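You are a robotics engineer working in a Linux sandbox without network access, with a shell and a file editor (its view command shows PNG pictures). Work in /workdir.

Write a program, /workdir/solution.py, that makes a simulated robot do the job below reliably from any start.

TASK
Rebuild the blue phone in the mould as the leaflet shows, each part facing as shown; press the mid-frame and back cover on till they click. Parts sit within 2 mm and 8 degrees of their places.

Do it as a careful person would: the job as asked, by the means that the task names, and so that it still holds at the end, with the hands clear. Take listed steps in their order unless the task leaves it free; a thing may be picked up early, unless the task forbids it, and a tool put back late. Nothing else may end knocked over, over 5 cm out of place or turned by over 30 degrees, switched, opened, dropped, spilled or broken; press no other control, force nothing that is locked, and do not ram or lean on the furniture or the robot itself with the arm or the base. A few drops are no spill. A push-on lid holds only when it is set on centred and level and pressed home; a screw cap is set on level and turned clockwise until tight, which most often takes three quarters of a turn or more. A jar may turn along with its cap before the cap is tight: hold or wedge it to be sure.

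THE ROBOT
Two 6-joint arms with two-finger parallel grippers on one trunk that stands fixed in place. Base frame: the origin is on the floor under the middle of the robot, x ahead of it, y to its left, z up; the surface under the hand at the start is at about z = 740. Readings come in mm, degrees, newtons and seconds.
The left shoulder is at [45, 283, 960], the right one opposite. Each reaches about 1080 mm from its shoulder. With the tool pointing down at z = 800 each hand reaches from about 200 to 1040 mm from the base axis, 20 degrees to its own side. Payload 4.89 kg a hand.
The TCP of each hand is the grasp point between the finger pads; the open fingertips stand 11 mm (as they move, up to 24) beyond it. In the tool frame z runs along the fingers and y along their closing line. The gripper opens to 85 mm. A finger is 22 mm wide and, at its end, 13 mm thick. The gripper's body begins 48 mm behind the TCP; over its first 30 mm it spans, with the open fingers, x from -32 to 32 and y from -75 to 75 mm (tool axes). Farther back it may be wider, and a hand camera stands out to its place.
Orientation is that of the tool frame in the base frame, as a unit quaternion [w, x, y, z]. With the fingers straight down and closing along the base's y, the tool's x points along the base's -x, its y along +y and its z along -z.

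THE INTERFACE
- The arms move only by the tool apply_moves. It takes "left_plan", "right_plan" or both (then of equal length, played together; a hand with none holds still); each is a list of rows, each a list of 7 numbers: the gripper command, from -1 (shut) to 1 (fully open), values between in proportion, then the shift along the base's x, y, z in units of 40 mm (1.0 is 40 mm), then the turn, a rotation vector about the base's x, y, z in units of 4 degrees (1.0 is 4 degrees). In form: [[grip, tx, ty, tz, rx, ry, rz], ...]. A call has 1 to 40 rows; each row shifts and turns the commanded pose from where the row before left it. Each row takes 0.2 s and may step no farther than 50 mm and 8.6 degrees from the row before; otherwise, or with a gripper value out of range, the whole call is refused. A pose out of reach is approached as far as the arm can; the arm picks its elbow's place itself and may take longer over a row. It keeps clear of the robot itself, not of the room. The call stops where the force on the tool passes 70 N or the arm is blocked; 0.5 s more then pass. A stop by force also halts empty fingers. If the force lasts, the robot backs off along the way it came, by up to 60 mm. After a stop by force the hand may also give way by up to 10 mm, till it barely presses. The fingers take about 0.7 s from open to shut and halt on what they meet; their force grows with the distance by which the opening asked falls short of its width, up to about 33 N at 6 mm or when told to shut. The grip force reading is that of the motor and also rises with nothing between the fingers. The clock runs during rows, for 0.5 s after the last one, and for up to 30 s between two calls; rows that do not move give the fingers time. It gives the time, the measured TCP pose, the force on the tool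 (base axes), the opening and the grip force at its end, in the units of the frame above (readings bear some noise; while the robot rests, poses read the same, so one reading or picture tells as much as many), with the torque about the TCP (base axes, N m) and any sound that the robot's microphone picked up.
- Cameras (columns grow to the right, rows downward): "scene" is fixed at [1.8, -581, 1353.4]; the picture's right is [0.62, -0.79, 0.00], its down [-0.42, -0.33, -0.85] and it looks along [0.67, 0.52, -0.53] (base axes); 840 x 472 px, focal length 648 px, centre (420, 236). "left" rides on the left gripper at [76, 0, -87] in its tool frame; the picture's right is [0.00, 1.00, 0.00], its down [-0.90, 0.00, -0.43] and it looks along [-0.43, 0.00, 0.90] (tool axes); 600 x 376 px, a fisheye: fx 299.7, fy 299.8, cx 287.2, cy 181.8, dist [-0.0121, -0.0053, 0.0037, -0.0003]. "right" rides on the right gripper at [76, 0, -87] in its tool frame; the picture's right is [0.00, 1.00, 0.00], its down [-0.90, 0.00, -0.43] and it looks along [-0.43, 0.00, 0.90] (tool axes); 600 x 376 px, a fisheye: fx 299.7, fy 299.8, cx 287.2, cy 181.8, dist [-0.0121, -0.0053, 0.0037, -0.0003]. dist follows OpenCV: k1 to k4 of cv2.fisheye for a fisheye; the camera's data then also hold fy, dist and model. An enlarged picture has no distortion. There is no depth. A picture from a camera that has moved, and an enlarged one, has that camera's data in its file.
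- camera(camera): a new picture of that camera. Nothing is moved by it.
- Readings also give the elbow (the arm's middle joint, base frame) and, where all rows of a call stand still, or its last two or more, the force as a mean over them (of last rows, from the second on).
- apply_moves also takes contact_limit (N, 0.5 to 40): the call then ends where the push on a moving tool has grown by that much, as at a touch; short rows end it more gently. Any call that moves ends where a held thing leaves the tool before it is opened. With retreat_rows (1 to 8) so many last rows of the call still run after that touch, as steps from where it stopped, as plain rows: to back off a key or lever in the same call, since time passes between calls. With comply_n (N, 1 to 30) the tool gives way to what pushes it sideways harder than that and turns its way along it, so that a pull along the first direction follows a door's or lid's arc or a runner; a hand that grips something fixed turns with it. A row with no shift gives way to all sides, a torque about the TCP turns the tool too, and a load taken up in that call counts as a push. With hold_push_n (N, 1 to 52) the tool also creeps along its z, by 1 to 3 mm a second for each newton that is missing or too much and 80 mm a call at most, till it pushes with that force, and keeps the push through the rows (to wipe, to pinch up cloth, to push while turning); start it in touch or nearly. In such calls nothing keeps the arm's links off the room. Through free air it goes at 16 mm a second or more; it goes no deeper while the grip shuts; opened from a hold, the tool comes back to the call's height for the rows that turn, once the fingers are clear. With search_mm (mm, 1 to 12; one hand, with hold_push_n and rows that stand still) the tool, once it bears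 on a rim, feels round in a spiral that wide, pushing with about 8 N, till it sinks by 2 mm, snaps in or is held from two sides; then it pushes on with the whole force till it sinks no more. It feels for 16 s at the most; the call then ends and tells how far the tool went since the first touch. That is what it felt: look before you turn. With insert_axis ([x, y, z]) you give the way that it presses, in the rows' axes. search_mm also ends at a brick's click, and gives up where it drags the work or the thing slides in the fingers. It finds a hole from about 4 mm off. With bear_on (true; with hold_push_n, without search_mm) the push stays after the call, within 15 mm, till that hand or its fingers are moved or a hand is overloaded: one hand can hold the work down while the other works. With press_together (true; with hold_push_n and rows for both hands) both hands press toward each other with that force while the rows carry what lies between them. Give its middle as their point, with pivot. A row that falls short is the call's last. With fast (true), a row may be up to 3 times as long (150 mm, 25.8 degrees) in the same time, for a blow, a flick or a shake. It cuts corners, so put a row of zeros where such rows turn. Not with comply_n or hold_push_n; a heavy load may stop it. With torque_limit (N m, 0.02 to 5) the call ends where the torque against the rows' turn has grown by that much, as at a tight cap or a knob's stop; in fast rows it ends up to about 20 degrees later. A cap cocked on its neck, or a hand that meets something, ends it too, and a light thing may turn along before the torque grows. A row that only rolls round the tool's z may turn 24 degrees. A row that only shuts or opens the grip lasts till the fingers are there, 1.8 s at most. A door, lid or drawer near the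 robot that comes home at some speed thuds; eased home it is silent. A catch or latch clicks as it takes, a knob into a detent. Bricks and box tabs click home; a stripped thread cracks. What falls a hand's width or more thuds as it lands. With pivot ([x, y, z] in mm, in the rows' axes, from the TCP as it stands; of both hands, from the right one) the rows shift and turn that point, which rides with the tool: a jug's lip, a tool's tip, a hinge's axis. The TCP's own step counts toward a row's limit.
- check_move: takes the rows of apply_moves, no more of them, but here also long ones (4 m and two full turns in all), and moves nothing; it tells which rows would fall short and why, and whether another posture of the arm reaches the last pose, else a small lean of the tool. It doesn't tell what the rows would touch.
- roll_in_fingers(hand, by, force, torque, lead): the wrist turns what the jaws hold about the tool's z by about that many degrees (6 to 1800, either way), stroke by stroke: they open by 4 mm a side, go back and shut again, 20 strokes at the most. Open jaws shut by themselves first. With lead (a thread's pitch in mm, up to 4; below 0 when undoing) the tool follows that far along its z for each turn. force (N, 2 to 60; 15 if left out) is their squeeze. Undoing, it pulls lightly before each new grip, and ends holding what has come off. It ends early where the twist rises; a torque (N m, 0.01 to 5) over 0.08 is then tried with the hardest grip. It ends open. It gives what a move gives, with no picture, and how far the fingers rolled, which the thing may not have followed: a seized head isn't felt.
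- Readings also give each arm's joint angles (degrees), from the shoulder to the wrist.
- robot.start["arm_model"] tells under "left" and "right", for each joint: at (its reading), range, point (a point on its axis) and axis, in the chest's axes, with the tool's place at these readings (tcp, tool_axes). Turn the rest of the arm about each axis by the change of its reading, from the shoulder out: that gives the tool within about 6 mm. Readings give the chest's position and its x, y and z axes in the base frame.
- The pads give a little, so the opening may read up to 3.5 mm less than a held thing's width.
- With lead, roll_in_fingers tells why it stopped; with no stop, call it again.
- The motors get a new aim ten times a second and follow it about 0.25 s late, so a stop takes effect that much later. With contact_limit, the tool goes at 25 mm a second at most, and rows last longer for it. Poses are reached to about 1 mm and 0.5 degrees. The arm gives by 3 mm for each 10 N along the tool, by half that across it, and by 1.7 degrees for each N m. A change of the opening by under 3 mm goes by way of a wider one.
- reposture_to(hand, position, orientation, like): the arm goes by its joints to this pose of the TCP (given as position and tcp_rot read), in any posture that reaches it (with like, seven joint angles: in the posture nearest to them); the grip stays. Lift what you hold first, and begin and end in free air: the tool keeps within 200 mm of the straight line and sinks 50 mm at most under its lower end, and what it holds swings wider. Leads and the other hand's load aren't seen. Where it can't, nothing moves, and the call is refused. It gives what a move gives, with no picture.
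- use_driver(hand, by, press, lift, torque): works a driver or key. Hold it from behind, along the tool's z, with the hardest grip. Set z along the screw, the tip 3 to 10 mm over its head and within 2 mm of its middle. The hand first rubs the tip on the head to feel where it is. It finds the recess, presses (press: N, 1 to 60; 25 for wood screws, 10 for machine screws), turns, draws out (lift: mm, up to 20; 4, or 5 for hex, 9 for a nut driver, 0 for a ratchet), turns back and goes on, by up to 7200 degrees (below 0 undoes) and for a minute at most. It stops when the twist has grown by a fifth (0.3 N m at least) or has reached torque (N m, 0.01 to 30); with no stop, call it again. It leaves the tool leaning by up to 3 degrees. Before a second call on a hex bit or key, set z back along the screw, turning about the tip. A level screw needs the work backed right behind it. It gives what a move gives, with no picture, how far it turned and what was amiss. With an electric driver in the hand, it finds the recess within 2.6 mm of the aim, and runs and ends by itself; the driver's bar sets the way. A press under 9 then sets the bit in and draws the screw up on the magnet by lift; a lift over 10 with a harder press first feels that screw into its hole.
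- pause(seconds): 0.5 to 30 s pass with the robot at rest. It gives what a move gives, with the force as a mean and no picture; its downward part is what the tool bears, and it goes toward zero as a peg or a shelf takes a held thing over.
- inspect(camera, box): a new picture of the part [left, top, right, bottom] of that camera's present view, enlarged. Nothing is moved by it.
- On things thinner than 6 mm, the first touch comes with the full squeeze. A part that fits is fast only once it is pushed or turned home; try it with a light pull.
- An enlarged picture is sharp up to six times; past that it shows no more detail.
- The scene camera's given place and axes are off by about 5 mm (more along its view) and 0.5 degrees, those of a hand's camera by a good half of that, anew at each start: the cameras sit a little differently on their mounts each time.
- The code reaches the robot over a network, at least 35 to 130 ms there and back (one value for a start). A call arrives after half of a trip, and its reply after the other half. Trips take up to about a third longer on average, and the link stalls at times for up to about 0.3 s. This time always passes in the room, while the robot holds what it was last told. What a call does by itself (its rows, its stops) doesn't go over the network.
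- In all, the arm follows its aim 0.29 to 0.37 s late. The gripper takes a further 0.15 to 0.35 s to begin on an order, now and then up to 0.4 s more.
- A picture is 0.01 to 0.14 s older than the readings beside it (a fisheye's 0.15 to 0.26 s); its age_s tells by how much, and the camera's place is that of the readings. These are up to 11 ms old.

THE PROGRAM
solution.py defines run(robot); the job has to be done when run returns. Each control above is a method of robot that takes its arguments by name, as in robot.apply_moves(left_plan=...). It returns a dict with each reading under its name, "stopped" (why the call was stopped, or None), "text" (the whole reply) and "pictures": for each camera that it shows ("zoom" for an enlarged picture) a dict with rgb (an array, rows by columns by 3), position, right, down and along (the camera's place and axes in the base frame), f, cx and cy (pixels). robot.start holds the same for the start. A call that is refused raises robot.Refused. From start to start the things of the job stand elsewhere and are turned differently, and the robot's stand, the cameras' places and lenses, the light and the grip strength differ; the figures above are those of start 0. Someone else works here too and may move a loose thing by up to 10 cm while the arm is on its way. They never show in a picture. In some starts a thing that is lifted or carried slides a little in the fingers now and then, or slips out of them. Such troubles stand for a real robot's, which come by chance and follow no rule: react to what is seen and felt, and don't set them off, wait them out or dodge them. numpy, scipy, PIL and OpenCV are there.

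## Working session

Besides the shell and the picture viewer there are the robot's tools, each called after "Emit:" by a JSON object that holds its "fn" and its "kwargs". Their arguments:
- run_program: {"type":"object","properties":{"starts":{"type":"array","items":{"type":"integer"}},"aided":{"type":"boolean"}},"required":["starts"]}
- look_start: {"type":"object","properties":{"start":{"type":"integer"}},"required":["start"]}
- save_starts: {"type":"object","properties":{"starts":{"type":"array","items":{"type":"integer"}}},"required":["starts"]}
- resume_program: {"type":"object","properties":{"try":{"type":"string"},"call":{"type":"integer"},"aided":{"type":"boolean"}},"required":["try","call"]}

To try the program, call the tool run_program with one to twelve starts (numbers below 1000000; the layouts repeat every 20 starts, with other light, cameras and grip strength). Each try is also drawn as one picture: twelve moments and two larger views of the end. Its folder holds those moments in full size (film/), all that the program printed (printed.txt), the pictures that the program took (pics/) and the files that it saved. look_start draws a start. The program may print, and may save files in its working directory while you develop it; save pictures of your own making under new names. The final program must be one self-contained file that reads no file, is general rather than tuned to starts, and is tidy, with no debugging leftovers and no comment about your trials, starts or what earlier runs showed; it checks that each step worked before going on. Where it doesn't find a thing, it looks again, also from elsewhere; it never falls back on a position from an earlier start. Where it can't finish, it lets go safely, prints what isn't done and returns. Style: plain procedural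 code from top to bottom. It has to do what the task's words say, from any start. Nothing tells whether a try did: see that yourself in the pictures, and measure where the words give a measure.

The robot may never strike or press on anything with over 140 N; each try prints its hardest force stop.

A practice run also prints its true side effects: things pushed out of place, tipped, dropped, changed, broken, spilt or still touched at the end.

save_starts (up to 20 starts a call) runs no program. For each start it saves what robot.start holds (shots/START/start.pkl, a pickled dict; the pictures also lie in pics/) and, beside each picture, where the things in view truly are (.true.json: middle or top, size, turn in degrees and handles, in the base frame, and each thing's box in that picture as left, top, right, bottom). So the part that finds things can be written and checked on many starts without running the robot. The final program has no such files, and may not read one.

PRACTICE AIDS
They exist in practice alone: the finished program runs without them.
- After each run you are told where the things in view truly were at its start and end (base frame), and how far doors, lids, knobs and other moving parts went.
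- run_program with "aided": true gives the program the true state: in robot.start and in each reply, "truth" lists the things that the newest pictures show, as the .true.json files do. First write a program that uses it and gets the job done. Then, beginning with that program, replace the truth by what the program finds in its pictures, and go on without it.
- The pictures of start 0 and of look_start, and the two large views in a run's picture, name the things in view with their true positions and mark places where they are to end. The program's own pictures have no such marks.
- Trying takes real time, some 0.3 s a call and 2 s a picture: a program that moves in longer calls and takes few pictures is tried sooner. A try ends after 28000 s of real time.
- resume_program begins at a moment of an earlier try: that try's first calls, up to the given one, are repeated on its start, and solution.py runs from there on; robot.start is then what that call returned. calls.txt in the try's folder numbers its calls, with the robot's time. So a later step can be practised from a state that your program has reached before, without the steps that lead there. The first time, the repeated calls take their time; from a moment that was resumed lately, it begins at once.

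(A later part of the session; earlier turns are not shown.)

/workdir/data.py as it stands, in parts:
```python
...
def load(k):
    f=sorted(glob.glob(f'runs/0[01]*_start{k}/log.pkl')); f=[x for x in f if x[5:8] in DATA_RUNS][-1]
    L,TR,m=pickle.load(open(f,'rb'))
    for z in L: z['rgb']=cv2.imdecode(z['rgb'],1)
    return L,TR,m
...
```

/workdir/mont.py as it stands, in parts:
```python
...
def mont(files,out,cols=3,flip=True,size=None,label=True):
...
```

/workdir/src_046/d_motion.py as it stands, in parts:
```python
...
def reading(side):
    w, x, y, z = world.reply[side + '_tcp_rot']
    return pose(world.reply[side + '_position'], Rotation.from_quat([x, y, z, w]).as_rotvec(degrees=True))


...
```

Emit:
{"fn": "run_program", "kwargs": {"starts": [73,74,75,76,77,78,79,80,81,82,83,84], "aided": false}}

```text
start 73: the program ran to its end; ended at 1383 s after 501 calls; force stops 0; side effects: none; picture: runs/047_start73/film.png
truly, at the start (base frame, mm): pocketed screen frame middle [369.0, -158.0, 745.0], turned -6.0 degrees; blue logic board middle [391.0, 56.0, 751.0], turned -129.0 degrees; headphone jack module middle [440.0, -242.0, 745.0], turned 5.0 degrees; silver earpiece module middle [444.0, 17.0, 742.0], turned 48.0 degrees; square rear camera middle [466.0, -82.0, 752.0], turned -133.0 degrees; black and white loudspeaker middle [532.0, -259.0, 745.0], turned -94.0 degrees; green port board middle [358.0, -340.0, 742.0], turned -99.0 degrees; round vibration motor middle [567.0, -316.0, 745.0], turned 0.0 degrees; yellow-banded battery middle [345.0, 167.0, 748.0], turned -132.0 degrees; small mid-frame middle [454.0, 236.0, 749.0], turned -174.0 degrees; blue back cover middle [578.0, 188.0, 750.0], turned -94.0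 degrees; label feeder middle [411.0, -490.0, 777.0], turned -90.0 degrees; label middle [371.0, -490.0, 815.0], turned -90.0 degrees; leaflet middle [775.0, -59.0, 873.0], turned -88.0 degrees; mailer left lid wing middle [515.0, -702.0, 741.0], turned to 0.0 degrees (shut 90.0, open 0.0); orange narrow plug middle [427.0, 368.0, 743.0], turned -90.0 degrees
truly, at the end (base frame, mm): pocketed screen frame middle [490.0, -50.0, 759.0], turned -90.0 degrees; blue logic board middle [518.0, -50.0, 761.0], turned -90.0 degrees; headphone jack module middle [540.0, -30.0, 761.0], turned -91.0 degrees; silver earpiece module middle [542.0, -50.0, 761.0], turned -90.0 degrees; square rear camera middle [540.0, -69.0, 762.0], turned -90.0 degrees; black and white loudspeaker middle [443.0, -33.0, 761.0], turned -89.0 degrees; green port board middle [443.0, -53.0, 761.0], turned -90.0 degrees; round vibration motor middle [440.0, -70.0, 761.0], turned 49.0 degrees; yellow-banded battery middle [478.0, -50.0, 761.0], turned -90.0 degrees; small mid-frame middle [490.0, -50.0, 762.0], turned -90.0 degrees; blue back cover middle [490.0, -50.0, 763.0], turned -90.0 degrees; label middle [371.0, -490.0, 815.0], turned -90.0 degrees; label feeder middle [411.0, -490.0, 777.0], turned -90.0 degrees; white narrow plug middle [427.0, 498.0, 743.0], turned -90.0 degrees; mailer left back ear middle [429.0, -690.0, 741.0], turned to 0.0 degrees (shut 90.0, open 0.0); mailer left inner wall middle [345.0, -618.0, 741.0], turned to 0.0 degrees (shut 90.0, open 0.0)
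truly, parts that move: mailer left lid wing turns from 90 (shut) to 0 (open) degrees: 0 at the start, 0 to 0 on the way, 0 at the end; mailer left back ear turns from 90 (shut) to 0 (open) degrees: 0 at the start, 0 to 0 on the way, 0 at the end; mailer left inner wall turns from 90 (shut) to 0 (open) degrees: 0 at the start, 0 to 0 on the way, 0 at the end; mailer left wall top turns from 90 (shut) to 0 (open) degrees: 0 at the start, 0 to 0 on the way, 0 at the end
The phone is rebuilt.

start 74: the program ran to its end; ended at 957 s after 367 calls; force stops 0; side effects: none; picture: runs/047_start74/film.png
truly, at the start (base frame, mm): pocketed screen frame middle [374.0, 16.0, 749.0], turned -46.0 degrees; blue logic board middle [423.0, -333.0, 742.0], turned 25.0 degrees; headphone jack module middle [598.0, -288.0, 745.0], turned -39.0 degrees; silver earpiece module middle [558.0, -106.0, 742.0], turned 173.0 degrees; square rear camera middle [472.0, -202.0, 746.0], turned -8.0 degrees; black and white loudspeaker middle [626.0, -57.0, 742.0], turned 179.0 degrees; green port board middle [358.0, -61.0, 742.0], turned -99.0 degrees; round vibration motor middle [606.0, -90.0, 742.0], turned -57.0 degrees; yellow-banded battery middle [510.0, -129.0, 748.0], turned -54.0 degrees; small mid-frame middle [418.0, 246.0, 745.0], turned -69.0 degrees; blue back cover middle [571.0, 99.0, 751.0], turned -80.0 degrees; leaflet middle [776.0, 0.0, 873.0], turned -91.0 degrees; label feeder middle [411.0, -490.0, 777.0], turned -90.0 degrees; label middle [371.0, -490.0, 815.0], turned -90.0 degrees; orange narrow plug middle [427.0, 368.0, 743.0], turned -90.0 degrees
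truly, at the end (base frame, mm): pocketed screen frame middle [490.0, -50.0, 759.0], turned -90.0 degrees; blue logic board middle [518.0, -50.0, 761.0], turned -90.0 degrees; headphone jack module middle [539.0, -30.0, 761.0], turned -90.0 degrees; silver earpiece module middle [541.0, -50.0, 761.0], turned 91.0 degrees; square rear camera middle [540.0, -69.0, 762.0], turned -90.0 degrees; black and white loudspeaker middle [442.0, -33.0, 761.0], turned -91.0 degrees; green port board middle [442.0, -53.0, 761.0], turned -90.0 degrees; round vibration motor middle [439.0, -69.0, 761.0], turned -49.0 degrees; yellow-banded battery middle [478.0, -50.0, 761.0], turned -90.0 degrees; small mid-frame middle [490.0, -50.0, 762.0], turned -90.0 degrees; blue back cover middle [490.0, -50.0, 763.0], turned -90.0 degrees; label middle [371.0, -490.0, 815.0], turned -90.0 degrees; label feeder middle [411.0, -490.0, 777.0], turned -90.0 degrees; mailer left back ear middle [429.0, -690.0, 741.0], turned to 0.0 degrees (shut 90.0, open 0.0); white narrow plug middle [427.0, 498.0, 743.0], turned -90.0 degrees; mailer left inner wall middle [345.0, -618.0, 741.0], turned to 0.0 degrees (shut 90.0, open 0.0)
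truly, parts that move: mailer left back ear turns from 90 (shut) to 0 (open) degrees: 0 at the start, 0 to 0 on the way, 0 at the end; mailer left inner wall turns from 90 (shut) to 0 (open) degrees: 0 at the start, 0 to 0 on the way, 0 at the end; mailer left wall top turns from 90 (shut) to 0 (open) degrees: 0 at the start, 0 to 0 on the way, 0 at the end
The phone is rebuilt.

start 75: the program ran to its end; ended at 1132 s after 441 calls; force stops 0; side effects: none; picture: runs/047_start75/film.png
truly, at the start (base frame, mm): pocketed screen frame middle [515.0, 55.0, 754.0], turned 155.0 degrees; blue logic board middle [574.0, -342.0, 742.0], turned 147.0 degrees; headphone jack module middle [575.0, 172.0, 745.0], turned 99.0 degrees; silver earpiece module middle [649.0, -333.0, 742.0], turned 3.0 degrees; square rear camera middle [576.0, -148.0, 746.0], turned 68.0 degrees; black and white loudspeaker middle [526.0, -117.0, 742.0], turned -83.0 degrees; green port board middle [541.0, -259.0, 745.0], turned 35.0 degrees; round vibration motor middle [684.0, -236.0, 742.0], turned 85.0 degrees; yellow-banded battery middle [437.0, 202.0, 751.0], turned 111.0 degrees; small mid-frame middle [423.0, -128.0, 748.0], turned -57.0 degrees; blue back cover middle [656.0, 34.0, 752.0], turned 144.0 degrees; orange narrow plug middle [477.0, 368.0, 743.0], turned -90.0 degrees; orange wide plug middle [477.0, 432.0, 744.0], turned -90.0 degrees; white narrow plug middle [477.0, 498.0, 743.0], turned -90.0 degrees; orange test lead middle [371.0, 400.0, 742.0]; label middle [421.0, -490.0, 815.0], turned -90.0 degrees
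truly, at the end (base frame, mm): pocketed screen frame middle [540.0, -50.0, 759.0], turned -90.0 degrees; blue logic board middle [568.0, -50.0, 761.0], turned -90.0 degrees; headphone jack module middle [589.0, -30.0, 761.0], turned -90.0 degrees; silver earpiece module middle [591.0, -50.0, 761.0], turned 91.0 degrees; square rear camera middle [590.0, -68.0, 762.0], turned -90.0 degrees; black and white loudspeaker middle [493.0, -32.0, 761.0], turned -91.0 degrees; green port board middle [493.0, -52.0, 761.0], turned -91.0 degrees; yellow-banded battery middle [527.0, -50.0, 761.0], turned -90.0 degrees; small mid-frame middle [540.0, -50.0, 762.0], turned -90.0 degrees; blue back cover middle [540.0, -50.0, 763.0], turned -90.0 degrees; label middle [421.0, -490.0, 815.0], turned -90.0 degrees; label feeder middle [461.0, -490.0, 777.0], turned -90.0 degrees; mailer left inner wall middle [395.0, -618.0, 741.0], turned to 0.0 degrees (shut 90.0, open 0.0); mailer left wall top middle [395.0, -650.0, 741.0], turned to 0.0 degrees (shut 90.0, open 0.0); mailer left back ear middle [479.0, -690.0, 741.0], turned to 0.0 degrees (shut 90.0, open 0.0); mailer left outer wall middle [395.0, -682.0, 741.0], turned to -0.0 degrees (shut 90.0, open 0.0)
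truly, parts that move: mailer left inner wall turns from 90 (shut) to 0 (open) degrees: 0 at the start, 0 to 0 on the way, 0 at the end; mailer left wall top turns from 90 (shut) to 0 (open) degrees: 0 at the start, 0 to 0 on the way, 0 at the end; mailer left back ear turns from 90 (shut) to 0 (open) degrees: 0 at the start, 0 to 0 on the way, 0 at the end; mailer left outer wall turns from 90 (shut) to 0 (open) degrees: -0 at the start, -0 to -0 on the way, -0 at the end
The phone is rebuilt.

start 76: the program ran to its end; ended at 1237 s after 513 calls; force stops 0; side effects: none; picture: runs/047_start76/film.png
truly, at the start (base frame, mm): pocketed screen frame middle [381.0, 26.0, 750.0], turned -34.0 degrees; blue logic board middle [581.0, -94.0, 748.0], turned -114.0 degrees; headphone jack module middle [529.0, -212.0, 745.0], turned 104.0 degrees; silver earpiece module middle [637.0, -166.0, 742.0], turned 0.0 degrees; square rear camera middle [562.0, -340.0, 743.0], turned 178.0 degrees; black and white loudspeaker middle [486.0, -4.0, 751.0], turned -141.0 degrees; green port board middle [629.0, 0.0, 742.0], turned 30.0 degrees; round vibration motor middle [637.0, -118.0, 742.0], turned 109.0 degrees; yellow-banded battery middle [567.0, 132.0, 750.0], turned 140.0 degrees; small mid-frame middle [450.0, 237.0, 745.0], turned 65.0 degrees; blue back cover middle [415.0, -159.0, 750.0], turned 29.0 degrees; label feeder middle [411.0, -490.0, 777.0], turned -90.0 degrees; orange narrow plug middle [427.0, 368.0, 743.0], turned -90.0 degrees; label middle [371.0, -490.0, 815.0], turned -90.0 degrees; leaflet middle [768.0, -103.0, 873.0], turned -87.0 degrees; orange wide plug middle [427.0, 432.0, 744.0], turned -90.0 degrees
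truly, at the end (base frame, mm): pocketed screen frame middle [490.0, -50.0, 759.0], turned -90.0 degrees; blue logic board middle [518.0, -51.0, 761.0], turned -90.0 degrees; headphone jack module middle [540.0, -30.0, 761.0], turned -90.0 degrees; silver earpiece module middle [542.0, -50.0, 761.0], turned 90.0 degrees; square rear camera middle [540.0, -69.0, 762.0], turned -90.0 degrees; black and white loudspeaker middle [442.0, -33.0, 761.0], turned -90.0 degrees; green port board middle [442.0, -53.0, 761.0], turned -90.0 degrees; yellow-banded battery middle [478.0, -50.0, 761.0], turned -90.0 degrees; small mid-frame middle [490.0, -50.0, 762.0], turned -90.0 degrees; blue back cover middle [490.0, -50.0, 763.0], turned -90.0 degrees; label middle [371.0, -490.0, 815.0], turned -90.0 degrees; label feeder middle [411.0, -490.0, 777.0], turned -90.0 degrees; mailer left back ear middle [429.0, -690.0, 741.0], turned to 0.0 degrees (shut 90.0, open 0.0); white narrow plug middle [427.0, 498.0, 743.0], turned -90.0 degrees; mailer left inner wall middle [345.0, -618.0, 741.0], turned to 0.0 degrees (shut 90.0, open 0.0); mailer left wall top middle [345.0, -650.0, 741.0], turned to 0.0 degrees (shut 90.0, open 0.0)
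truly, parts that move: mailer left back ear turns from 90 (shut) to 0 (open) degrees: 0 at the start, 0 to 0 on the way, 0 at the end; mailer left inner wall turns from 90 (shut) to 0 (open) degrees: 0 at the start, 0 to 0 on the way, 0 at the end; mailer left wall top turns from 90 (shut) to 0 (open) degrees: 0 at the start, 0 to 0 on the way, 0 at the end; mailer left lid wing turns from 90 (shut) to 0 (open) degrees: 0 at the start, 0 to 0 on the way, 0 at the end
The phone is rebuilt.

start 77: the program ran to its end; ended at 1179 s after 476 calls; force stops 0; side effects: none; picture: runs/047_start77/film.png
truly, at the start (base frame, mm): pocketed screen frame middle [607.0, -108.0, 748.0], turned -34.0 degrees; blue logic board middle [610.0, -249.0, 744.0], turned 4.0 degrees; headphone jack module middle [639.0, -333.0, 742.0], turned 27.0 degrees; silver earpiece module middle [620.0, -33.0, 742.0], turned 110.0 degrees; square rear camera middle [430.0, -320.0, 746.0], turned 33.0 degrees; black and white loudspeaker middle [459.0, -135.0, 751.0], turned 60.0 degrees; green port board middle [346.0, -246.0, 742.0], turned 101.0 degrees; round vibration motor middle [439.0, -248.0, 745.0], turned 144.0 degrees; yellow-banded battery middle [377.0, -3.0, 752.0], turned -133.0 degrees; small mid-frame middle [491.0, 140.0, 750.0], turned 175.0 degrees; blue back cover middle [571.0, 22.0, 755.0], turned -90.0 degrees; leaflet middle [782.0, -79.0, 873.0], turned -90.0 degrees; label middle [371.0, -540.0, 815.0], turned -90.0 degrees; label feeder middle [411.0, -540.0, 777.0], turned -90.0 degrees
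truly, at the end (base frame, mm): pocketed screen frame middle [490.0, -100.0, 759.0], turned -90.0 degrees; blue logic board middle [518.0, -100.0, 761.0], turned -91.0 degrees; headphone jack module middle [540.0, -79.0, 761.0], turned -90.0 degrees; silver earpiece module middle [542.0, -100.0, 761.0], turned -90.0 degrees; square rear camera middle [540.0, -118.0, 762.0], turned -90.0 degrees; black and white loudspeaker middle [443.0, -82.0, 761.0], turned -90.0 degrees; green port board middle [443.0, -103.0, 761.0], turned -90.0 degrees; round vibration motor middle [439.0, -119.0, 761.0], turned -103.0 degrees; yellow-banded battery middle [478.0, -100.0, 761.0], turned -90.0 degrees; small mid-frame middle [490.0, -100.0, 762.0], turned -90.0 degrees; blue back cover middle [490.0, -100.0, 763.0], turned -90.0 degrees; label middle [371.0, -540.0, 815.0], turned -90.0 degrees; label feeder middle [411.0, -540.0, 777.0], turned -90.0 degrees; mailer left inner wall middle [345.0, -668.0, 741.0], turned to 0.0 degrees (shut 90.0, open 0.0); mailer left back ear middle [429.0, -740.0, 741.0], turned to 0.0 degrees (shut 90.0, open 0.0); mailer left wall top middle [345.0, -700.0, 741.0], turned to 0.0 degrees (shut 90.0, open 0.0)
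truly, parts that move: mailer left inner wall turns from 90 (shut) to 0 (open) degrees: 0 at the start, 0 to 0 on the way, 0 at the end; mailer left back ear turns from 90 (shut) to 0 (open) degrees: 0 at the start, 0 to 0 on the way, 0 at the end; mailer left wall top turns from 90 (shut) to 0 (open) degrees: 0 at the start, 0 to 0 on the way, 0 at the end; mailer left lid wing turns from 90 (shut) to 0 (open) degrees: 0 at the start, 0 to 0 on the way, 0 at the end
The phone is rebuilt.

start 78: the program ran to its end; ended at 1048 s after 385 calls; force stops 0; side effects: none; picture: runs/047_start78/film.png
truly, at the start (base frame, mm): pocketed screen frame middle [370.0, 86.0, 751.0], turned -131.0 degrees; blue logic board middle [506.0, -141.0, 745.0], turned 123.0 degrees; headphone jack module middle [498.0, -295.0, 742.0], turned -144.0 degrees; silver earpiece module middle [474.0, 110.0, 745.0], turned 158.0 degrees; square rear camera middle [642.0, 39.0, 743.0], turned 11.0 degrees; black and white loudspeaker middle [370.0, -104.0, 742.0], turned -37.0 degrees; green port board middle [617.0, -110.0, 742.0], turned -158.0 degrees; round vibration motor middle [404.0, -134.0, 745.0], turned 53.0 degrees; yellow-banded battery middle [551.0, 315.0, 742.0], turned 63.0 degrees; small mid-frame middle [394.0, 305.0, 743.0], turned -95.0 degrees; blue back cover middle [582.0, 171.0, 752.0], turned 146.0 degrees; orange narrow plug middle [427.0, 418.0, 743.0], turned -90.0 degrees; leaflet middle [786.0, -48.0, 873.0], turned -86.0 degrees; orange wide plug middle [427.0, 482.0, 744.0], turned -90.0 degrees; white narrow plug middle [427.0, 548.0, 743.0], turned -90.0 degrees; orange test lead middle [321.0, 450.0, 742.0]
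truly, at the end (base frame, mm): pocketed screen frame middle [490.0, 0.0, 759.0], turned -90.0 degrees; blue logic board middle [518.0, -1.0, 761.0], turned -90.0 degrees; headphone jack module middle [540.0, 20.0, 761.0], turned -91.0 degrees; silver earpiece module middle [542.0, 0.0, 761.0], turned -90.0 degrees; square rear camera middle [540.0, -19.0, 762.0], turned -91.0 degrees; black and white loudspeaker middle [443.0, 17.0, 761.0], turned -91.0 degrees; green port board middle [443.0, -3.0, 761.0], turned -91.0 degrees; round vibration motor middle [440.0, -20.0, 761.0], turned 62.0 degrees; yellow-banded battery middle [478.0, 0.0, 761.0], turned -90.0 degrees; small mid-frame middle [490.0, 0.0, 762.0], turned -90.0 degrees; blue back cover middle [490.0, 0.0, 763.0], turned -90.0 degrees; label middle [371.0, -440.0, 815.0], turned -90.0 degrees; mailer left back ear middle [429.0, -640.0, 741.0], turned to 0.0 degrees (shut 90.0, open 0.0); white narrow plug middle [427.0, 548.0, 743.0], turned -90.0 degrees; label feeder middle [411.0, -440.0, 777.0], turned -90.0 degrees; mailer left lid wing middle [515.0, -652.0, 741.0], turned to 0.0 degrees (shut 90.0, open 0.0)
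truly, parts that move: mailer left back ear turns from 90 (shut) to 0 (open) degrees: 0 at the start, 0 to 0 on the way, 0 at the end; mailer left lid wing turns from 90 (shut) to 0 (open) degrees: 0 at the start, 0 to 0 on the way, 0 at the end; mailer left wall top turns from 90 (shut) to 0 (open) degrees: 0 at the start, 0 to 0 on the way, 0 at the end; mailer left inner wall turns from 90 (shut) to 0 (open) degrees: 0 at the start, 0 to 0 on the way, 0 at the end
The phone is rebuilt.

start 79: the program ran to its end; ended at 1062 s after 405 calls; force stops 0; side effects: none; picture: runs/047_start79/film.png
truly, at the start (base frame, mm): pocketed screen frame middle [608.0, -1.0, 743.0], turned 176.0 degrees; blue logic board middle [338.0, 30.0, 742.0], turned 95.0 degrees; headphone jack module middle [454.0, 103.0, 749.0], turned -90.0 degrees; silver earpiece module middle [421.0, -1.0, 751.0], turned 99.0 degrees; square rear camera middle [514.0, -177.0, 746.0], turned 78.0 degrees; black and white loudspeaker middle [591.0, -139.0, 745.0], turned 161.0 degrees; green port board middle [365.0, 6.0, 742.0], turned 176.0 degrees; round vibration motor middle [686.0, -250.0, 742.0], turned -125.0 degrees; yellow-banded battery middle [631.0, 171.0, 749.0], turned -179.0 degrees; small mid-frame middle [484.0, 236.0, 748.0], turned -8.0 degrees; blue back cover middle [399.0, -159.0, 747.0], turned -132.0 degrees; leaflet middle [786.0, 8.0, 873.0], turned -91.0 degrees; label middle [371.0, -440.0, 815.0], turned -90.0 degrees; label feeder middle [411.0, -440.0, 777.0], turned -90.0 degrees
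truly, at the end (base frame, mm): pocketed screen frame middle [490.0, 0.0, 759.0], turned -90.0 degrees; blue logic board middle [517.0, 1.0, 761.0], turned -90.0 degrees; headphone jack module middle [539.0, 20.0, 761.0], turned -89.0 degrees; silver earpiece module middle [541.0, 1.0, 761.0], turned 91.0 degrees; square rear camera middle [540.0, -19.0, 762.0], turned -90.0 degrees; black and white loudspeaker middle [442.0, 17.0, 761.0], turned -90.0 degrees; green port board middle [442.0, -3.0, 761.0], turned -90.0 degrees; yellow-banded battery middle [477.0, 0.0, 761.0], turned -89.0 degrees; small mid-frame middle [490.0, 0.0, 762.0], turned -90.0 degrees; blue back cover middle [490.0, 0.0, 763.0], turned -90.0 degrees; label middle [371.0, -440.0, 815.0], turned -90.0 degrees; white narrow plug middle [427.0, 548.0, 743.0], turned -90.0 degrees; mailer left back ear middle [429.0, -640.0, 741.0], turned to 0.0 degrees (shut 90.0, open 0.0); label feeder middle [411.0, -440.0, 777.0], turned -90.0 degrees; mailer left lid wing middle [515.0, -652.0, 741.0], turned to 0.0 degrees (shut 90.0, open 0.0); mailer left wall top middle [345.0, -600.0, 741.0], turned to 0.0 degrees (shut 90.0, open 0.0)
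truly, parts that move: mailer left back ear turns from 90 (shut) to 0 (open) degrees: 0 at the start, 0 to 0 on the way, 0 at the end; mailer left lid wing turns from 90 (shut) to 0 (open) degrees: 0 at the start, 0 to 0 on the way, 0 at the end; mailer left wall top turns from 90 (shut) to 0 (open) degrees: 0 at the start, 0 to 0 on the way, 0 at the end
The phone is rebuilt.

start 80: the program ran to its end; ended at 1044 s after 425 calls; force stops 0; side effects: none; picture: runs/047_start80/film.png
truly, at the start (base frame, mm): pocketed screen frame middle [700.0, 294.0, 745.0], turned 162.0 degrees; blue logic board middle [532.0, -53.0, 748.0], turned 0.0 degrees; headphone jack module middle [468.0, -280.0, 742.0], turned 58.0 degrees; silver earpiece module middle [591.0, 70.0, 742.0], turned 90.0 degrees; square rear camera middle [682.0, -152.0, 746.0], turned 133.0 degrees; black and white loudspeaker middle [445.0, -71.0, 742.0], turned 173.0 degrees; green port board middle [437.0, 14.0, 742.0], turned 116.0 degrees; round vibration motor middle [519.0, 56.0, 742.0], turned 88.0 degrees; yellow-banded battery middle [611.0, -62.0, 749.0], turned -117.0 degrees; small mid-frame middle [579.0, 273.0, 749.0], turned -157.0 degrees; blue back cover middle [698.0, 85.0, 750.0], turned -158.0 degrees; label middle [471.0, -440.0, 815.0], turned -90.0 degrees; label feeder middle [511.0, -440.0, 777.0], turned -90.0 degrees; orange narrow plug middle [527.0, 418.0, 743.0], turned -90.0 degrees; leaflet middle [886.0, -17.0, 873.0], turned -94.0 degrees; orange wide plug middle [527.0, 482.0, 744.0], turned -90.0 degrees
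truly, at the end (base frame, mm): pocketed screen frame middle [590.0, 0.0, 759.0], turned -90.0 degrees; blue logic board middle [618.0, 0.0, 761.0], turned -90.0 degrees; headphone jack module middle [639.0, 20.0, 761.0], turned -90.0 degrees; silver earpiece module middle [642.0, 0.0, 761.0], turned -90.0 degrees; square rear camera middle [640.0, -19.0, 762.0], turned -90.0 degrees; black and white loudspeaker middle [543.0, 17.0, 761.0], turned -90.0 degrees; green port board middle [543.0, -2.0, 761.0], turned -90.0 degrees; round vibration motor middle [540.0, -20.0, 761.0], turned 15.0 degrees; yellow-banded battery middle [578.0, 0.0, 761.0], turned -90.0 degrees; small mid-frame middle [590.0, 0.0, 762.0], turned -90.0 degrees; blue back cover middle [590.0, 0.0, 763.0], turned -90.0 degrees; label middle [471.0, -440.0, 815.0], turned -90.0 degrees; mailer left wall top middle [445.0, -600.0, 741.0], turned to 0.0 degrees (shut 90.0, open 0.0); mailer left inner wall middle [445.0, -568.0, 741.0], turned to 0.0 degrees (shut 90.0, open 0.0); mailer left outer wall middle [445.0, -632.0, 741.0], turned to -0.0 degrees (shut 90.0, open 0.0); white narrow plug middle [527.0, 548.0, 743.0], turned -90.0 degrees
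truly, parts that move: mailer left wall top turns from 90 (shut) to 0 (open) degrees: 0 at the start, 0 to 0 on the way, 0 at the end; mailer left inner wall turns from 90 (shut) to 0 (open) degrees: 0 at the start, 0 to 0 on the way, 0 at the end; mailer left outer wall turns from 90 (shut) to 0 (open) degrees: -0 at the start, -0 to -0 on the way, -0 at the end; mailer left back ear turns from 90 (shut) to 0 (open) degrees: 0 at the start, 0 to 0 on the way, 0 at the end
The phone is rebuilt.

start 81: the program ran to its end; ended at 1255 s after 494 calls; force stops 0; side effects: none; picture: runs/047_start81/film.png
truly, at the start (base frame, mm): pocketed screen frame middle [403.0, 238.0, 754.0], turned -79.0 degrees; blue logic board middle [617.0, -191.0, 742.0], turned -41.0 degrees; headphone jack module middle [425.0, 173.0, 744.0], turned 15.0 degrees; silver earpiece module middle [542.0, 32.0, 742.0], turned -163.0 degrees; square rear camera middle [648.0, 78.0, 743.0], turned 15.0 degrees; black and white loudspeaker middle [408.0, -34.0, 745.0], turned 121.0 degrees; green port board middle [367.0, -82.0, 742.0], turned 154.0 degrees; round vibration motor middle [468.0, 143.0, 751.0], turned -139.0 degrees; yellow-banded battery middle [581.0, 92.0, 750.0], turned 126.0 degrees; small mid-frame middle [403.0, 407.0, 745.0], turned 135.0 degrees; blue back cover middle [542.0, 301.0, 753.0], turned 1.0 degrees; leaflet middle [786.0, 100.0, 873.0], turned -90.0 degrees; orange narrow plug middle [427.0, 518.0, 743.0], turned -90.0 degrees; orange wide plug middle [427.0, 582.0, 744.0], turned -90.0 degrees; wiring chart middle [774.0, 740.0, 873.0], turned -90.0 degrees; white narrow plug middle [427.0, 648.0, 743.0], turned -90.0 degrees
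truly, at the end (base frame, mm): pocketed screen frame middle [490.0, 100.0, 759.0], turned -90.0 degrees; blue logic board middle [518.0, 101.0, 761.0], turned -90.0 degrees; headphone jack module middle [539.0, 121.0, 761.0], turned -90.0 degrees; silver earpiece module middle [542.0, 100.0, 761.0], turned 90.0 degrees; square rear camera middle [540.0, 82.0, 762.0], turned -90.0 degrees; black and white loudspeaker middle [442.0, 118.0, 761.0], turned 90.0 degrees; round vibration motor middle [439.0, 80.0, 761.0], turned 50.0 degrees; yellow-banded battery middle [478.0, 100.0, 761.0], turned -90.0 degrees; small mid-frame middle [490.0, 100.0, 762.0], turned -90.0 degrees; blue back cover middle [490.0, 100.0, 763.0], turned -90.0 degrees; orange wide plug middle [427.0, 582.0, 744.0], turned -90.0 degrees; white narrow plug middle [427.0, 648.0, 743.0], turned -90.0 degrees; mailer back wall middle [431.0, -655.0, 741.0], turned to -0.0 degrees (shut 90.0, open 0.0); mailer left back ear middle [429.0, -540.0, 741.0], turned to 0.0 degrees (shut 90.0, open 0.0); orange narrow plug middle [427.0, 518.0, 743.0], turned -90.0 degrees; mailer left lid wing middle [515.0, -552.0, 741.0], turned to 0.0 degrees (shut 90.0, open 0.0)
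truly, parts that move: mailer back wall turns from 90 (shut) to 0 (open) degrees: -0 at the start, -0 to -0 on the way, -0 at the end; mailer left back ear turns from 90 (shut) to 0 (open) degrees: 0 at the start, 0 to 0 on the way, 0 at the end; mailer left lid wing turns from 90 (shut) to 0 (open) degrees: 0 at the start, 0 to 0 on the way, 0 at the end; mailer lid turns from 90 (shut) to 0 (open) degrees: -0 at the start, -0 to -0 on the way, -0 at the end
The phone is rebuilt.

start 82: the program ran to its end; ended at 1228 s after 456 calls; force stops 0; side effects: none; picture: runs/047_start82/film.png
truly, at the start (base frame, mm): pocketed screen frame middle [473.0, 130.0, 751.0], turned -53.0 degrees; blue logic board middle [630.0, 1.0, 751.0], turned -21.0 degrees; headphone jack module middle [674.0, 154.0, 745.0], turned 63.0 degrees; silver earpiece module middle [752.0, -70.0, 742.0], turned 159.0 degrees; square rear camera middle [741.0, -177.0, 743.0], turned -38.0 degrees; black and white loudspeaker middle [729.0, -115.0, 742.0], turned 142.0 degrees; green port board middle [734.0, 86.0, 742.0], turned -10.0 degrees; round vibration motor middle [647.0, -181.0, 745.0], turned -40.0 degrees; yellow-banded battery middle [603.0, 294.0, 745.0], turned 148.0 degrees; small mid-frame middle [464.0, 327.0, 745.0], turned -93.0 degrees; blue back cover middle [737.0, 227.0, 750.0], turned 178.0 degrees; orange narrow plug middle [527.0, 468.0, 743.0], turned -90.0 degrees; orange wide plug middle [527.0, 532.0, 744.0], turned -90.0 degrees; leaflet middle [888.0, 52.0, 873.0], turned -89.0 degrees; orange test lead middle [421.0, 500.0, 742.0]; white narrow plug middle [527.0, 598.0, 743.0], turned -90.0 degrees
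truly, at the end (base frame, mm): pocketed screen frame middle [590.0, 50.0, 759.0], turned -90.0 degrees; blue logic board middle [617.0, 50.0, 761.0], turned -90.0 degrees; headphone jack module middle [639.0, 70.0, 761.0], turned -90.0 degrees; silver earpiece module middle [641.0, 50.0, 761.0], turned -90.0 degrees; square rear camera middle [639.0, 31.0, 762.0], turned -90.0 degrees; black and white loudspeaker middle [542.0, 67.0, 761.0], turned -90.0 degrees; green port board middle [542.0, 47.0, 761.0], turned -90.0 degrees; round vibration motor middle [539.0, 30.0, 761.0], turned -48.0 degrees; yellow-banded battery middle [577.0, 50.0, 761.0], turned -90.0 degrees; small mid-frame middle [590.0, 50.0, 762.0], turned -90.0 degrees; blue back cover middle [590.0, 50.0, 763.0], turned -90.0 degrees; mailer left outer wall middle [445.0, -582.0, 741.0], turned to -0.0 degrees (shut 90.0, open 0.0); mailer left wall top middle [445.0, -550.0, 741.0], turned to 0.0 degrees (shut 90.0, open 0.0); label middle [471.0, -390.0, 815.0], turned -90.0 degrees; white narrow plug middle [527.0, 598.0, 743.0], turned -90.0 degrees; mailer left inner wall middle [445.0, -518.0, 741.0], turned to 0.0 degrees (shut 90.0, open 0.0)
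truly, parts that move: mailer left outer wall turns from 90 (shut) to 0 (open) degrees: -0 at the start, -0 to -0 on the way, -0 at the end; mailer left wall top turns from 90 (shut) to 0 (open) degrees: 0 at the start, 0 to 0 on the way, 0 at the end; mailer left back ear turns from 90 (shut) to 0 (open) degrees: 0 at the start, 0 to 0 on the way, 0 at the end; mailer left inner wall turns from 90 (shut) to 0 (open) degrees: 0 at the start, 0 to 0 on the way, 0 at the end
The phone is rebuilt.

start 83: the program ran to its end; ended at 1078 s after 403 calls; force stops 0; side effects: none; picture: runs/047_start83/film.png
truly, at the start (base frame, mm): pocketed screen frame middle [488.0, 279.0, 749.0], turned 57.0 degrees; blue logic board middle [408.0, 33.0, 742.0], turned 14.0 degrees; headphone jack module middle [393.0, -186.0, 742.0], turned 12.0 degrees; silver earpiece module middle [652.0, -306.0, 742.0], turned 88.0 degrees; square rear camera middle [723.0, -42.0, 743.0], turned -129.0 degrees; black and white loudspeaker middle [722.0, 2.0, 742.0], turned -27.0 degrees; green port board middle [705.0, -208.0, 742.0], turned 99.0 degrees; round vibration motor middle [418.0, -157.0, 742.0], turned 83.0 degrees; yellow-banded battery middle [676.0, 241.0, 745.0], turned -131.0 degrees; small mid-frame middle [658.0, -2.0, 743.0], turned 0.0 degrees; blue back cover middle [566.0, 102.0, 754.0], turned 19.0 degrees; label middle [421.0, -440.0, 815.0], turned -90.0 degrees; label feeder middle [461.0, -440.0, 777.0], turned -90.0 degrees; leaflet middle [846.0, 23.0, 873.0], turned -91.0 degrees; orange narrow plug middle [477.0, 418.0, 743.0], turned -90.0 degrees; orange wide plug middle [477.0, 482.0, 744.0], turned -90.0 degrees
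truly, at the end (base frame, mm): pocketed screen frame middle [540.0, 0.0, 759.0], turned -90.0 degrees; blue logic board middle [568.0, 0.0, 761.0], turned -90.0 degrees; headphone jack module middle [589.0, 21.0, 761.0], turned -90.0 degrees; silver earpiece module middle [592.0, 1.0, 761.0], turned 90.0 degrees; square rear camera middle [590.0, -19.0, 762.0], turned -91.0 degrees; black and white loudspeaker middle [493.0, 18.0, 761.0], turned 90.0 degrees; green port board middle [493.0, -2.0, 761.0], turned -90.0 degrees; round vibration motor middle [490.0, -20.0, 761.0], turned 106.0 degrees; yellow-banded battery middle [528.0, 0.0, 761.0], turned -90.0 degrees; small mid-frame middle [540.0, 0.0, 762.0], turned -90.0 degrees; blue back cover middle [540.0, 0.0, 763.0], turned -90.0 degrees; label middle [421.0, -440.0, 815.0], turned -90.0 degrees; white narrow plug middle [477.0, 548.0, 743.0], turned -90.0 degrees; mailer left back ear middle [479.0, -640.0, 741.0], turned to 0.0 degrees (shut 90.0, open 0.0); mailer left wall top middle [395.0, -600.0, 741.0], turned to 0.0 degrees (shut 90.0, open 0.0); mailer left outer wall middle [395.0, -632.0, 741.0], turned to -0.0 degrees (shut 90.0, open 0.0)
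truly, parts that move: mailer left back ear turns from 90 (shut) to 0 (open) degrees: 0 at the start, 0 to 0 on the way, 0 at the end; mailer left wall top turns from 90 (shut) to 0 (open) degrees: 0 at the start, 0 to 0 on the way, 0 at the end; mailer left inner wall turns from 90 (shut) to 0 (open) degrees: 0 at the start, 0 to 0 on the way, 0 at the end; mailer left outer wall turns from 90 (shut) to 0 (open) degrees: -0 at the start, -0 to -0 on the way, -0 at the end
The phone is rebuilt.

start 84: the program ran to its end; ended at 927 s after 383 calls; force stops 0; side effects: none; picture: runs/047_start84/film.png
truly, at the start (base frame, mm): pocketed screen frame middle [399.0, -92.0, 743.0], turned -14.0 degrees; blue logic board middle [423.0, -275.0, 742.0], turned 153.0 degrees; headphone jack module middle [618.0, -223.0, 745.0], turned 114.0 degrees; silver earpiece module middle [405.0, -210.0, 742.0], turned -153.0 degrees; square rear camera middle [517.0, -164.0, 746.0], turned -65.0 degrees; black and white loudspeaker middle [710.0, -177.0, 742.0], turned 117.0 degrees; green port board middle [417.0, 33.0, 742.0], turned -141.0 degrees; round vibration motor middle [556.0, -197.0, 745.0], turned -1.0 degrees; yellow-banded battery middle [652.0, 173.0, 753.0], turned -109.0 degrees; small mid-frame middle [494.0, 225.0, 753.0], turned 101.0 degrees; blue back cover middle [635.0, -88.0, 750.0], turned 68.0 degrees; orange narrow plug middle [477.0, 418.0, 743.0], turned -90.0 degrees; label middle [421.0, -440.0, 815.0], turned -90.0 degrees; label feeder middle [461.0, -440.0, 777.0], turned -90.0 degrees; orange wide plug middle [477.0, 482.0, 744.0], turned -90.0 degrees; orange test lead middle [371.0, 450.0, 742.0]
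truly, at the end (base frame, mm): pocketed screen frame middle [540.0, 1.0, 759.0], turned -90.0 degrees; blue logic board middle [568.0, 1.0, 761.0], turned -89.0 degrees; headphone jack module middle [589.0, 21.0, 761.0], turned -90.0 degrees; silver earpiece module middle [592.0, 1.0, 761.0], turned -90.0 degrees; square rear camera middle [590.0, -18.0, 762.0], turned -90.0 degrees; black and white loudspeaker middle [493.0, 18.0, 761.0], turned 91.0 degrees; green port board middle [493.0, -2.0, 761.0], turned -90.0 degrees; round vibration motor middle [490.0, -19.0, 761.0], turned -33.0 degrees; yellow-banded battery middle [528.0, 0.0, 761.0], turned -90.0 degrees; small mid-frame middle [540.0, 1.0, 762.0], turned -90.0 degrees; blue back cover middle [540.0, 1.0, 763.0], turned -90.0 degrees; label middle [421.0, -440.0, 815.0], turned -90.0 degrees; mailer left back ear middle [479.0, -640.0, 741.0], turned to 0.0 degrees (shut 90.0, open 0.0); white narrow plug middle [477.0, 548.0, 743.0], turned -90.0 degrees; mailer left wall top middle [395.0, -600.0, 741.0], turned to 0.0 degrees (shut 90.0, open 0.0); mailer left inner wall middle [395.0, -568.0, 741.0], turned to 0.0 degrees (shut 90.0, open 0.0)
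truly, parts that move: mailer left back ear turns from 90 (shut) to 0 (open) degrees: 0 at the start, 0 to 0 on the way, 0 at the end; mailer left wall top turns from 90 (shut) to 0 (open) degrees: 0 at the start, 0 to 0 on the way, 0 at the end; mailer left inner wall turns from 90 (shut) to 0 (open) degrees: 0 at the start, 0 to 0 on the way, 0 at the end; mailer left outer wall turns from 90 (shut) to 0 (open) degrees: -0 at the start, -0 to -0 on the way, -0 at the end; mailer left lid wing turns from 90 (shut) to 0 (open) degrees: 0 at the start, 0 to 0 on the way, 0 at the end
The phone is rebuilt.
```

```bash
cd /workdir; cp solution.py good_047.py; ls runs/047_start75; ls runs/047_start75/pics | wc -l; ls runs/047_start75/pics | tail -30; tail -32 runs/047_start75/calls.txt; cat runs/047_start75/printed.txt; ls runs/047_start75/film; cat mont.py
```

```text
calls.txt
film
film.png
pics
printed.txt
solution.py
322
435_zoom.json
435_zoom.png
437_zoom.json
437_zoom.png
439_zoom.json
439_zoom.png
443_zoom.json
443_zoom.png
446_zoom.json
446_zoom.png
454_zoom.json
454_zoom.png
458_zoom.json
458_zoom.png
460_zoom.json
460_zoom.png
462_zoom.json
462_zoom.png
464_zoom.json
464_zoom.png
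466_zoom.json
466_zoom.png
468_zoom.json
468_zoom.png
470_zoom.json
470_zoom.png
474_zoom.json
474_zoom.png
476_zoom.json
476_zoom.png
410 1072.2 s apply_moves
411 1076.7 s apply_moves
412 1080.1 s apply_moves
413 1082.3 s apply_moves
414 1082.4 s inspect
415 1084.5 s apply_moves
416 1087.3 s apply_moves
417 1088.8 s apply_moves
418 1088.8 s inspect
419 1090.3 s apply_moves
420 1090.4 s inspect
421 1096.4 s apply_moves
422 1096.5 s inspect
423 1098.7 s apply_moves
424 1098.7 s inspect
425 1101.0 s apply_moves
426 1101.1 s inspect
427 1103.2 s apply_moves
428 1103.3 s inspect
429 1105.6 s apply_moves
430 1105.7 s inspect
431 1108.0 s apply_moves
432 1109.5 s apply_moves
433 1111.7 s apply_moves
434 1111.8 s inspect
435 1115.9 s apply_moves
436 1115.9 s inspect
437 1121.0 s apply_moves
438 1124.6 s apply_moves
439 1126.5 s apply_moves
440 1127.9 s apply_moves
441 1132.0 s apply_moves
The phone is rebuilt.
00_0s.png
01_29s.png
02_59s.png
03_111s.png
04_169s.png
05_262s.png
06_381s.png
07_516s.png
08_646s.png
09_763s.png
10_953s.png
11_1132s.png
import cv2,numpy as np,sys,glob
def mont(files,out,cols=3,flip=True,size=None,label=True):
    ims=[]
    for f in files:
        i=cv2.imread(f) if isinstance(f,str) else f
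        if flip: i=np.ascontiguousarray(i[::-1,::-1])
        if size: i=cv2.resize(i,(size,int(size*i.shape[0]/i.shape[1])),interpolation=cv2.INTER_AREA)
        if label and isinstance(f,str): cv2.putText(i,f.split('/')[-1][:-4],(5,18),0,0.55,(0,255,255),2)
        ims.append(i)
    H=max(i.shape[0] for i in ims); W=max(i.shape[1] for i in ims)
    ims=[np.pad(i,((0,H-i.shape[0]),(0,W-i.shape[1]),(0,0))) for i in ims]
    while len(ims)%cols: ims.append(np.zeros_like(ims[0]))
    cv2.imwrite(out,np.vstack([np.hstack(ims[j:j+cols]) for j in range(0,len(ims),cols)]))
```

```bash
cd /workdir; cat > t42.py <<'E'
import cv2,json,glob,numpy as np
from mont import mont
M={73:(490,-50),74:(490,-50),75:(540,-50),76:(490,-50),77:(490,-100),78:(490,0),79:(490,0),80:(590,0),81:(490,100),82:(590,50),83:(540,0),84:(540,0)}
def top(f,c):
    z=json.load(open(f[:-4]+'.json')); im=cv2.imread(f)
    v,u=np.mgrid[0:560,0:300]; P=np.dstack([c[0]+70-v/4,c[1]+37.5-u/4,np.full(u.shape,762.)])-z['position']
    q=P@np.c_[z['right'],z['down'],z['along']]
    return cv2.remap(im,np.float32(z['cx']+z['f']*q[...,0]/q[...,2]),np.float32(z['cy']+z['f']*q[...,1]/q[...,2]),cv2.INTER_LINEAR),np.linalg.norm(P[280,150])
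A=[];B=[]
for s,c in M.items():
    F=sorted(glob.glob(f'runs/047_start{s}/pics/*_zoom.png')); B.append(top(F[-1],c)[0])
    for f in F[::-1]:
        im,d=top(f,c); b,g,r=im[425:500,130:200].reshape(-1,3).astype(int).T
        if 215<d<260 and ((g>r+20)&(g>b+15)).mean()>.12: break
    for i in (im,B[-1]): cv2.putText(i,str(s),(4,20),0,.7,(0,255,255),2)
    A.append(im); print(s,f[-12:],F[-1][-12:],round(d))
mont(A,'v/open.png',6,flip=False); mont(B,'v/shut.png',6,flip=False,size=200)
E
python t42.py
```

```text
73 495_zoom.png 540_zoom.png 240
74 350_zoom.png 399_zoom.png 237
75 422_zoom.png 476_zoom.png 236
76 497_zoom.png 552_zoom.png 244
77 460_zoom.png 513_zoom.png 232
78 370_zoom.png 421_zoom.png 248
79 395_zoom.png 442_zoom.png 236
80 413_zoom.png 460_zoom.png 241
81 461_zoom.png 533_zoom.png 240
82 445_zoom.png 494_zoom.png 235
83 394_zoom.png 439_zoom.png 237
84 363_zoom.png 414_zoom.png 235
```

View /workdir/v/open.png

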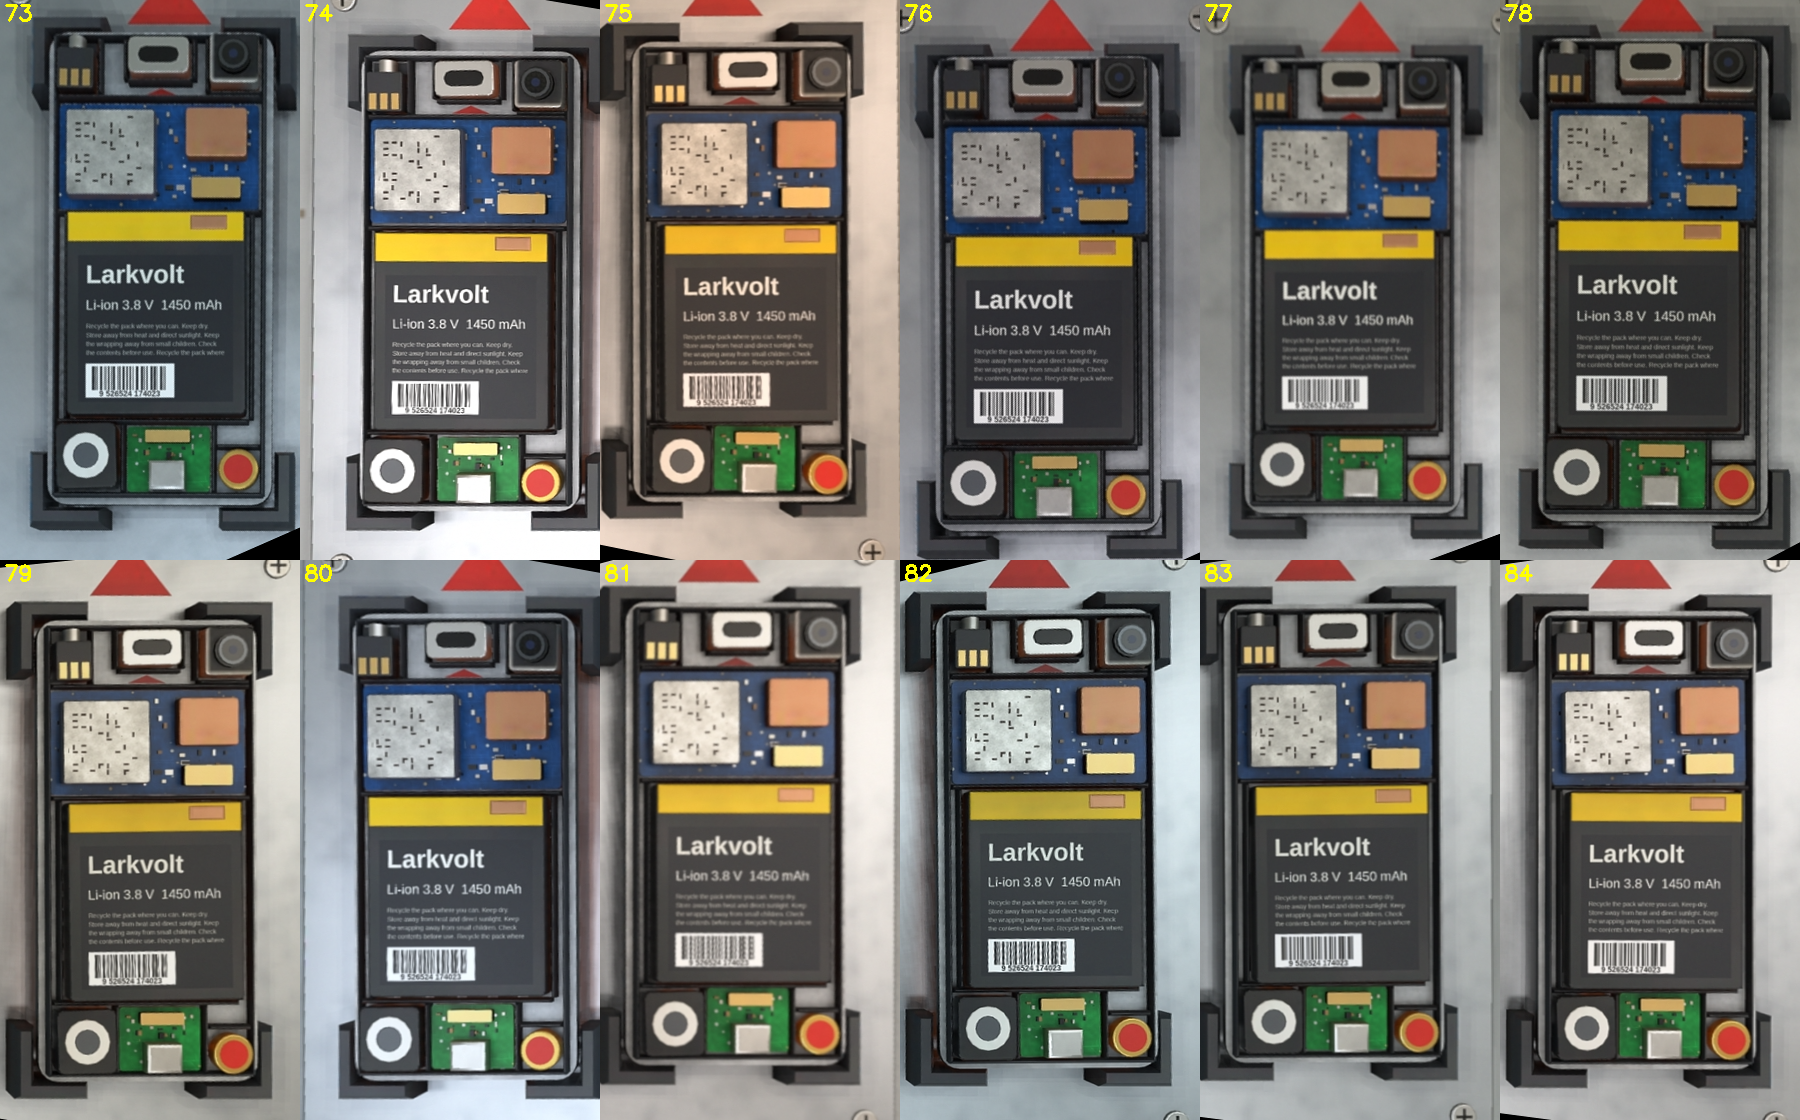

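```bash
cd /workdir; python - <<'E'
import glob
from mont import mont
F=[f for f in sorted(glob.glob('runs/047_start81/pics/*_zoom.png')) if int(f.split('/')[-1][:3])>461]
mont(F,'v/a.png',8,size=200); print(len(F))
E
cmp solution.py runs/047_start84/solution.py && echo 'solution.py is the one that ran'
```

```text
28
solution.py is the one that ran
```

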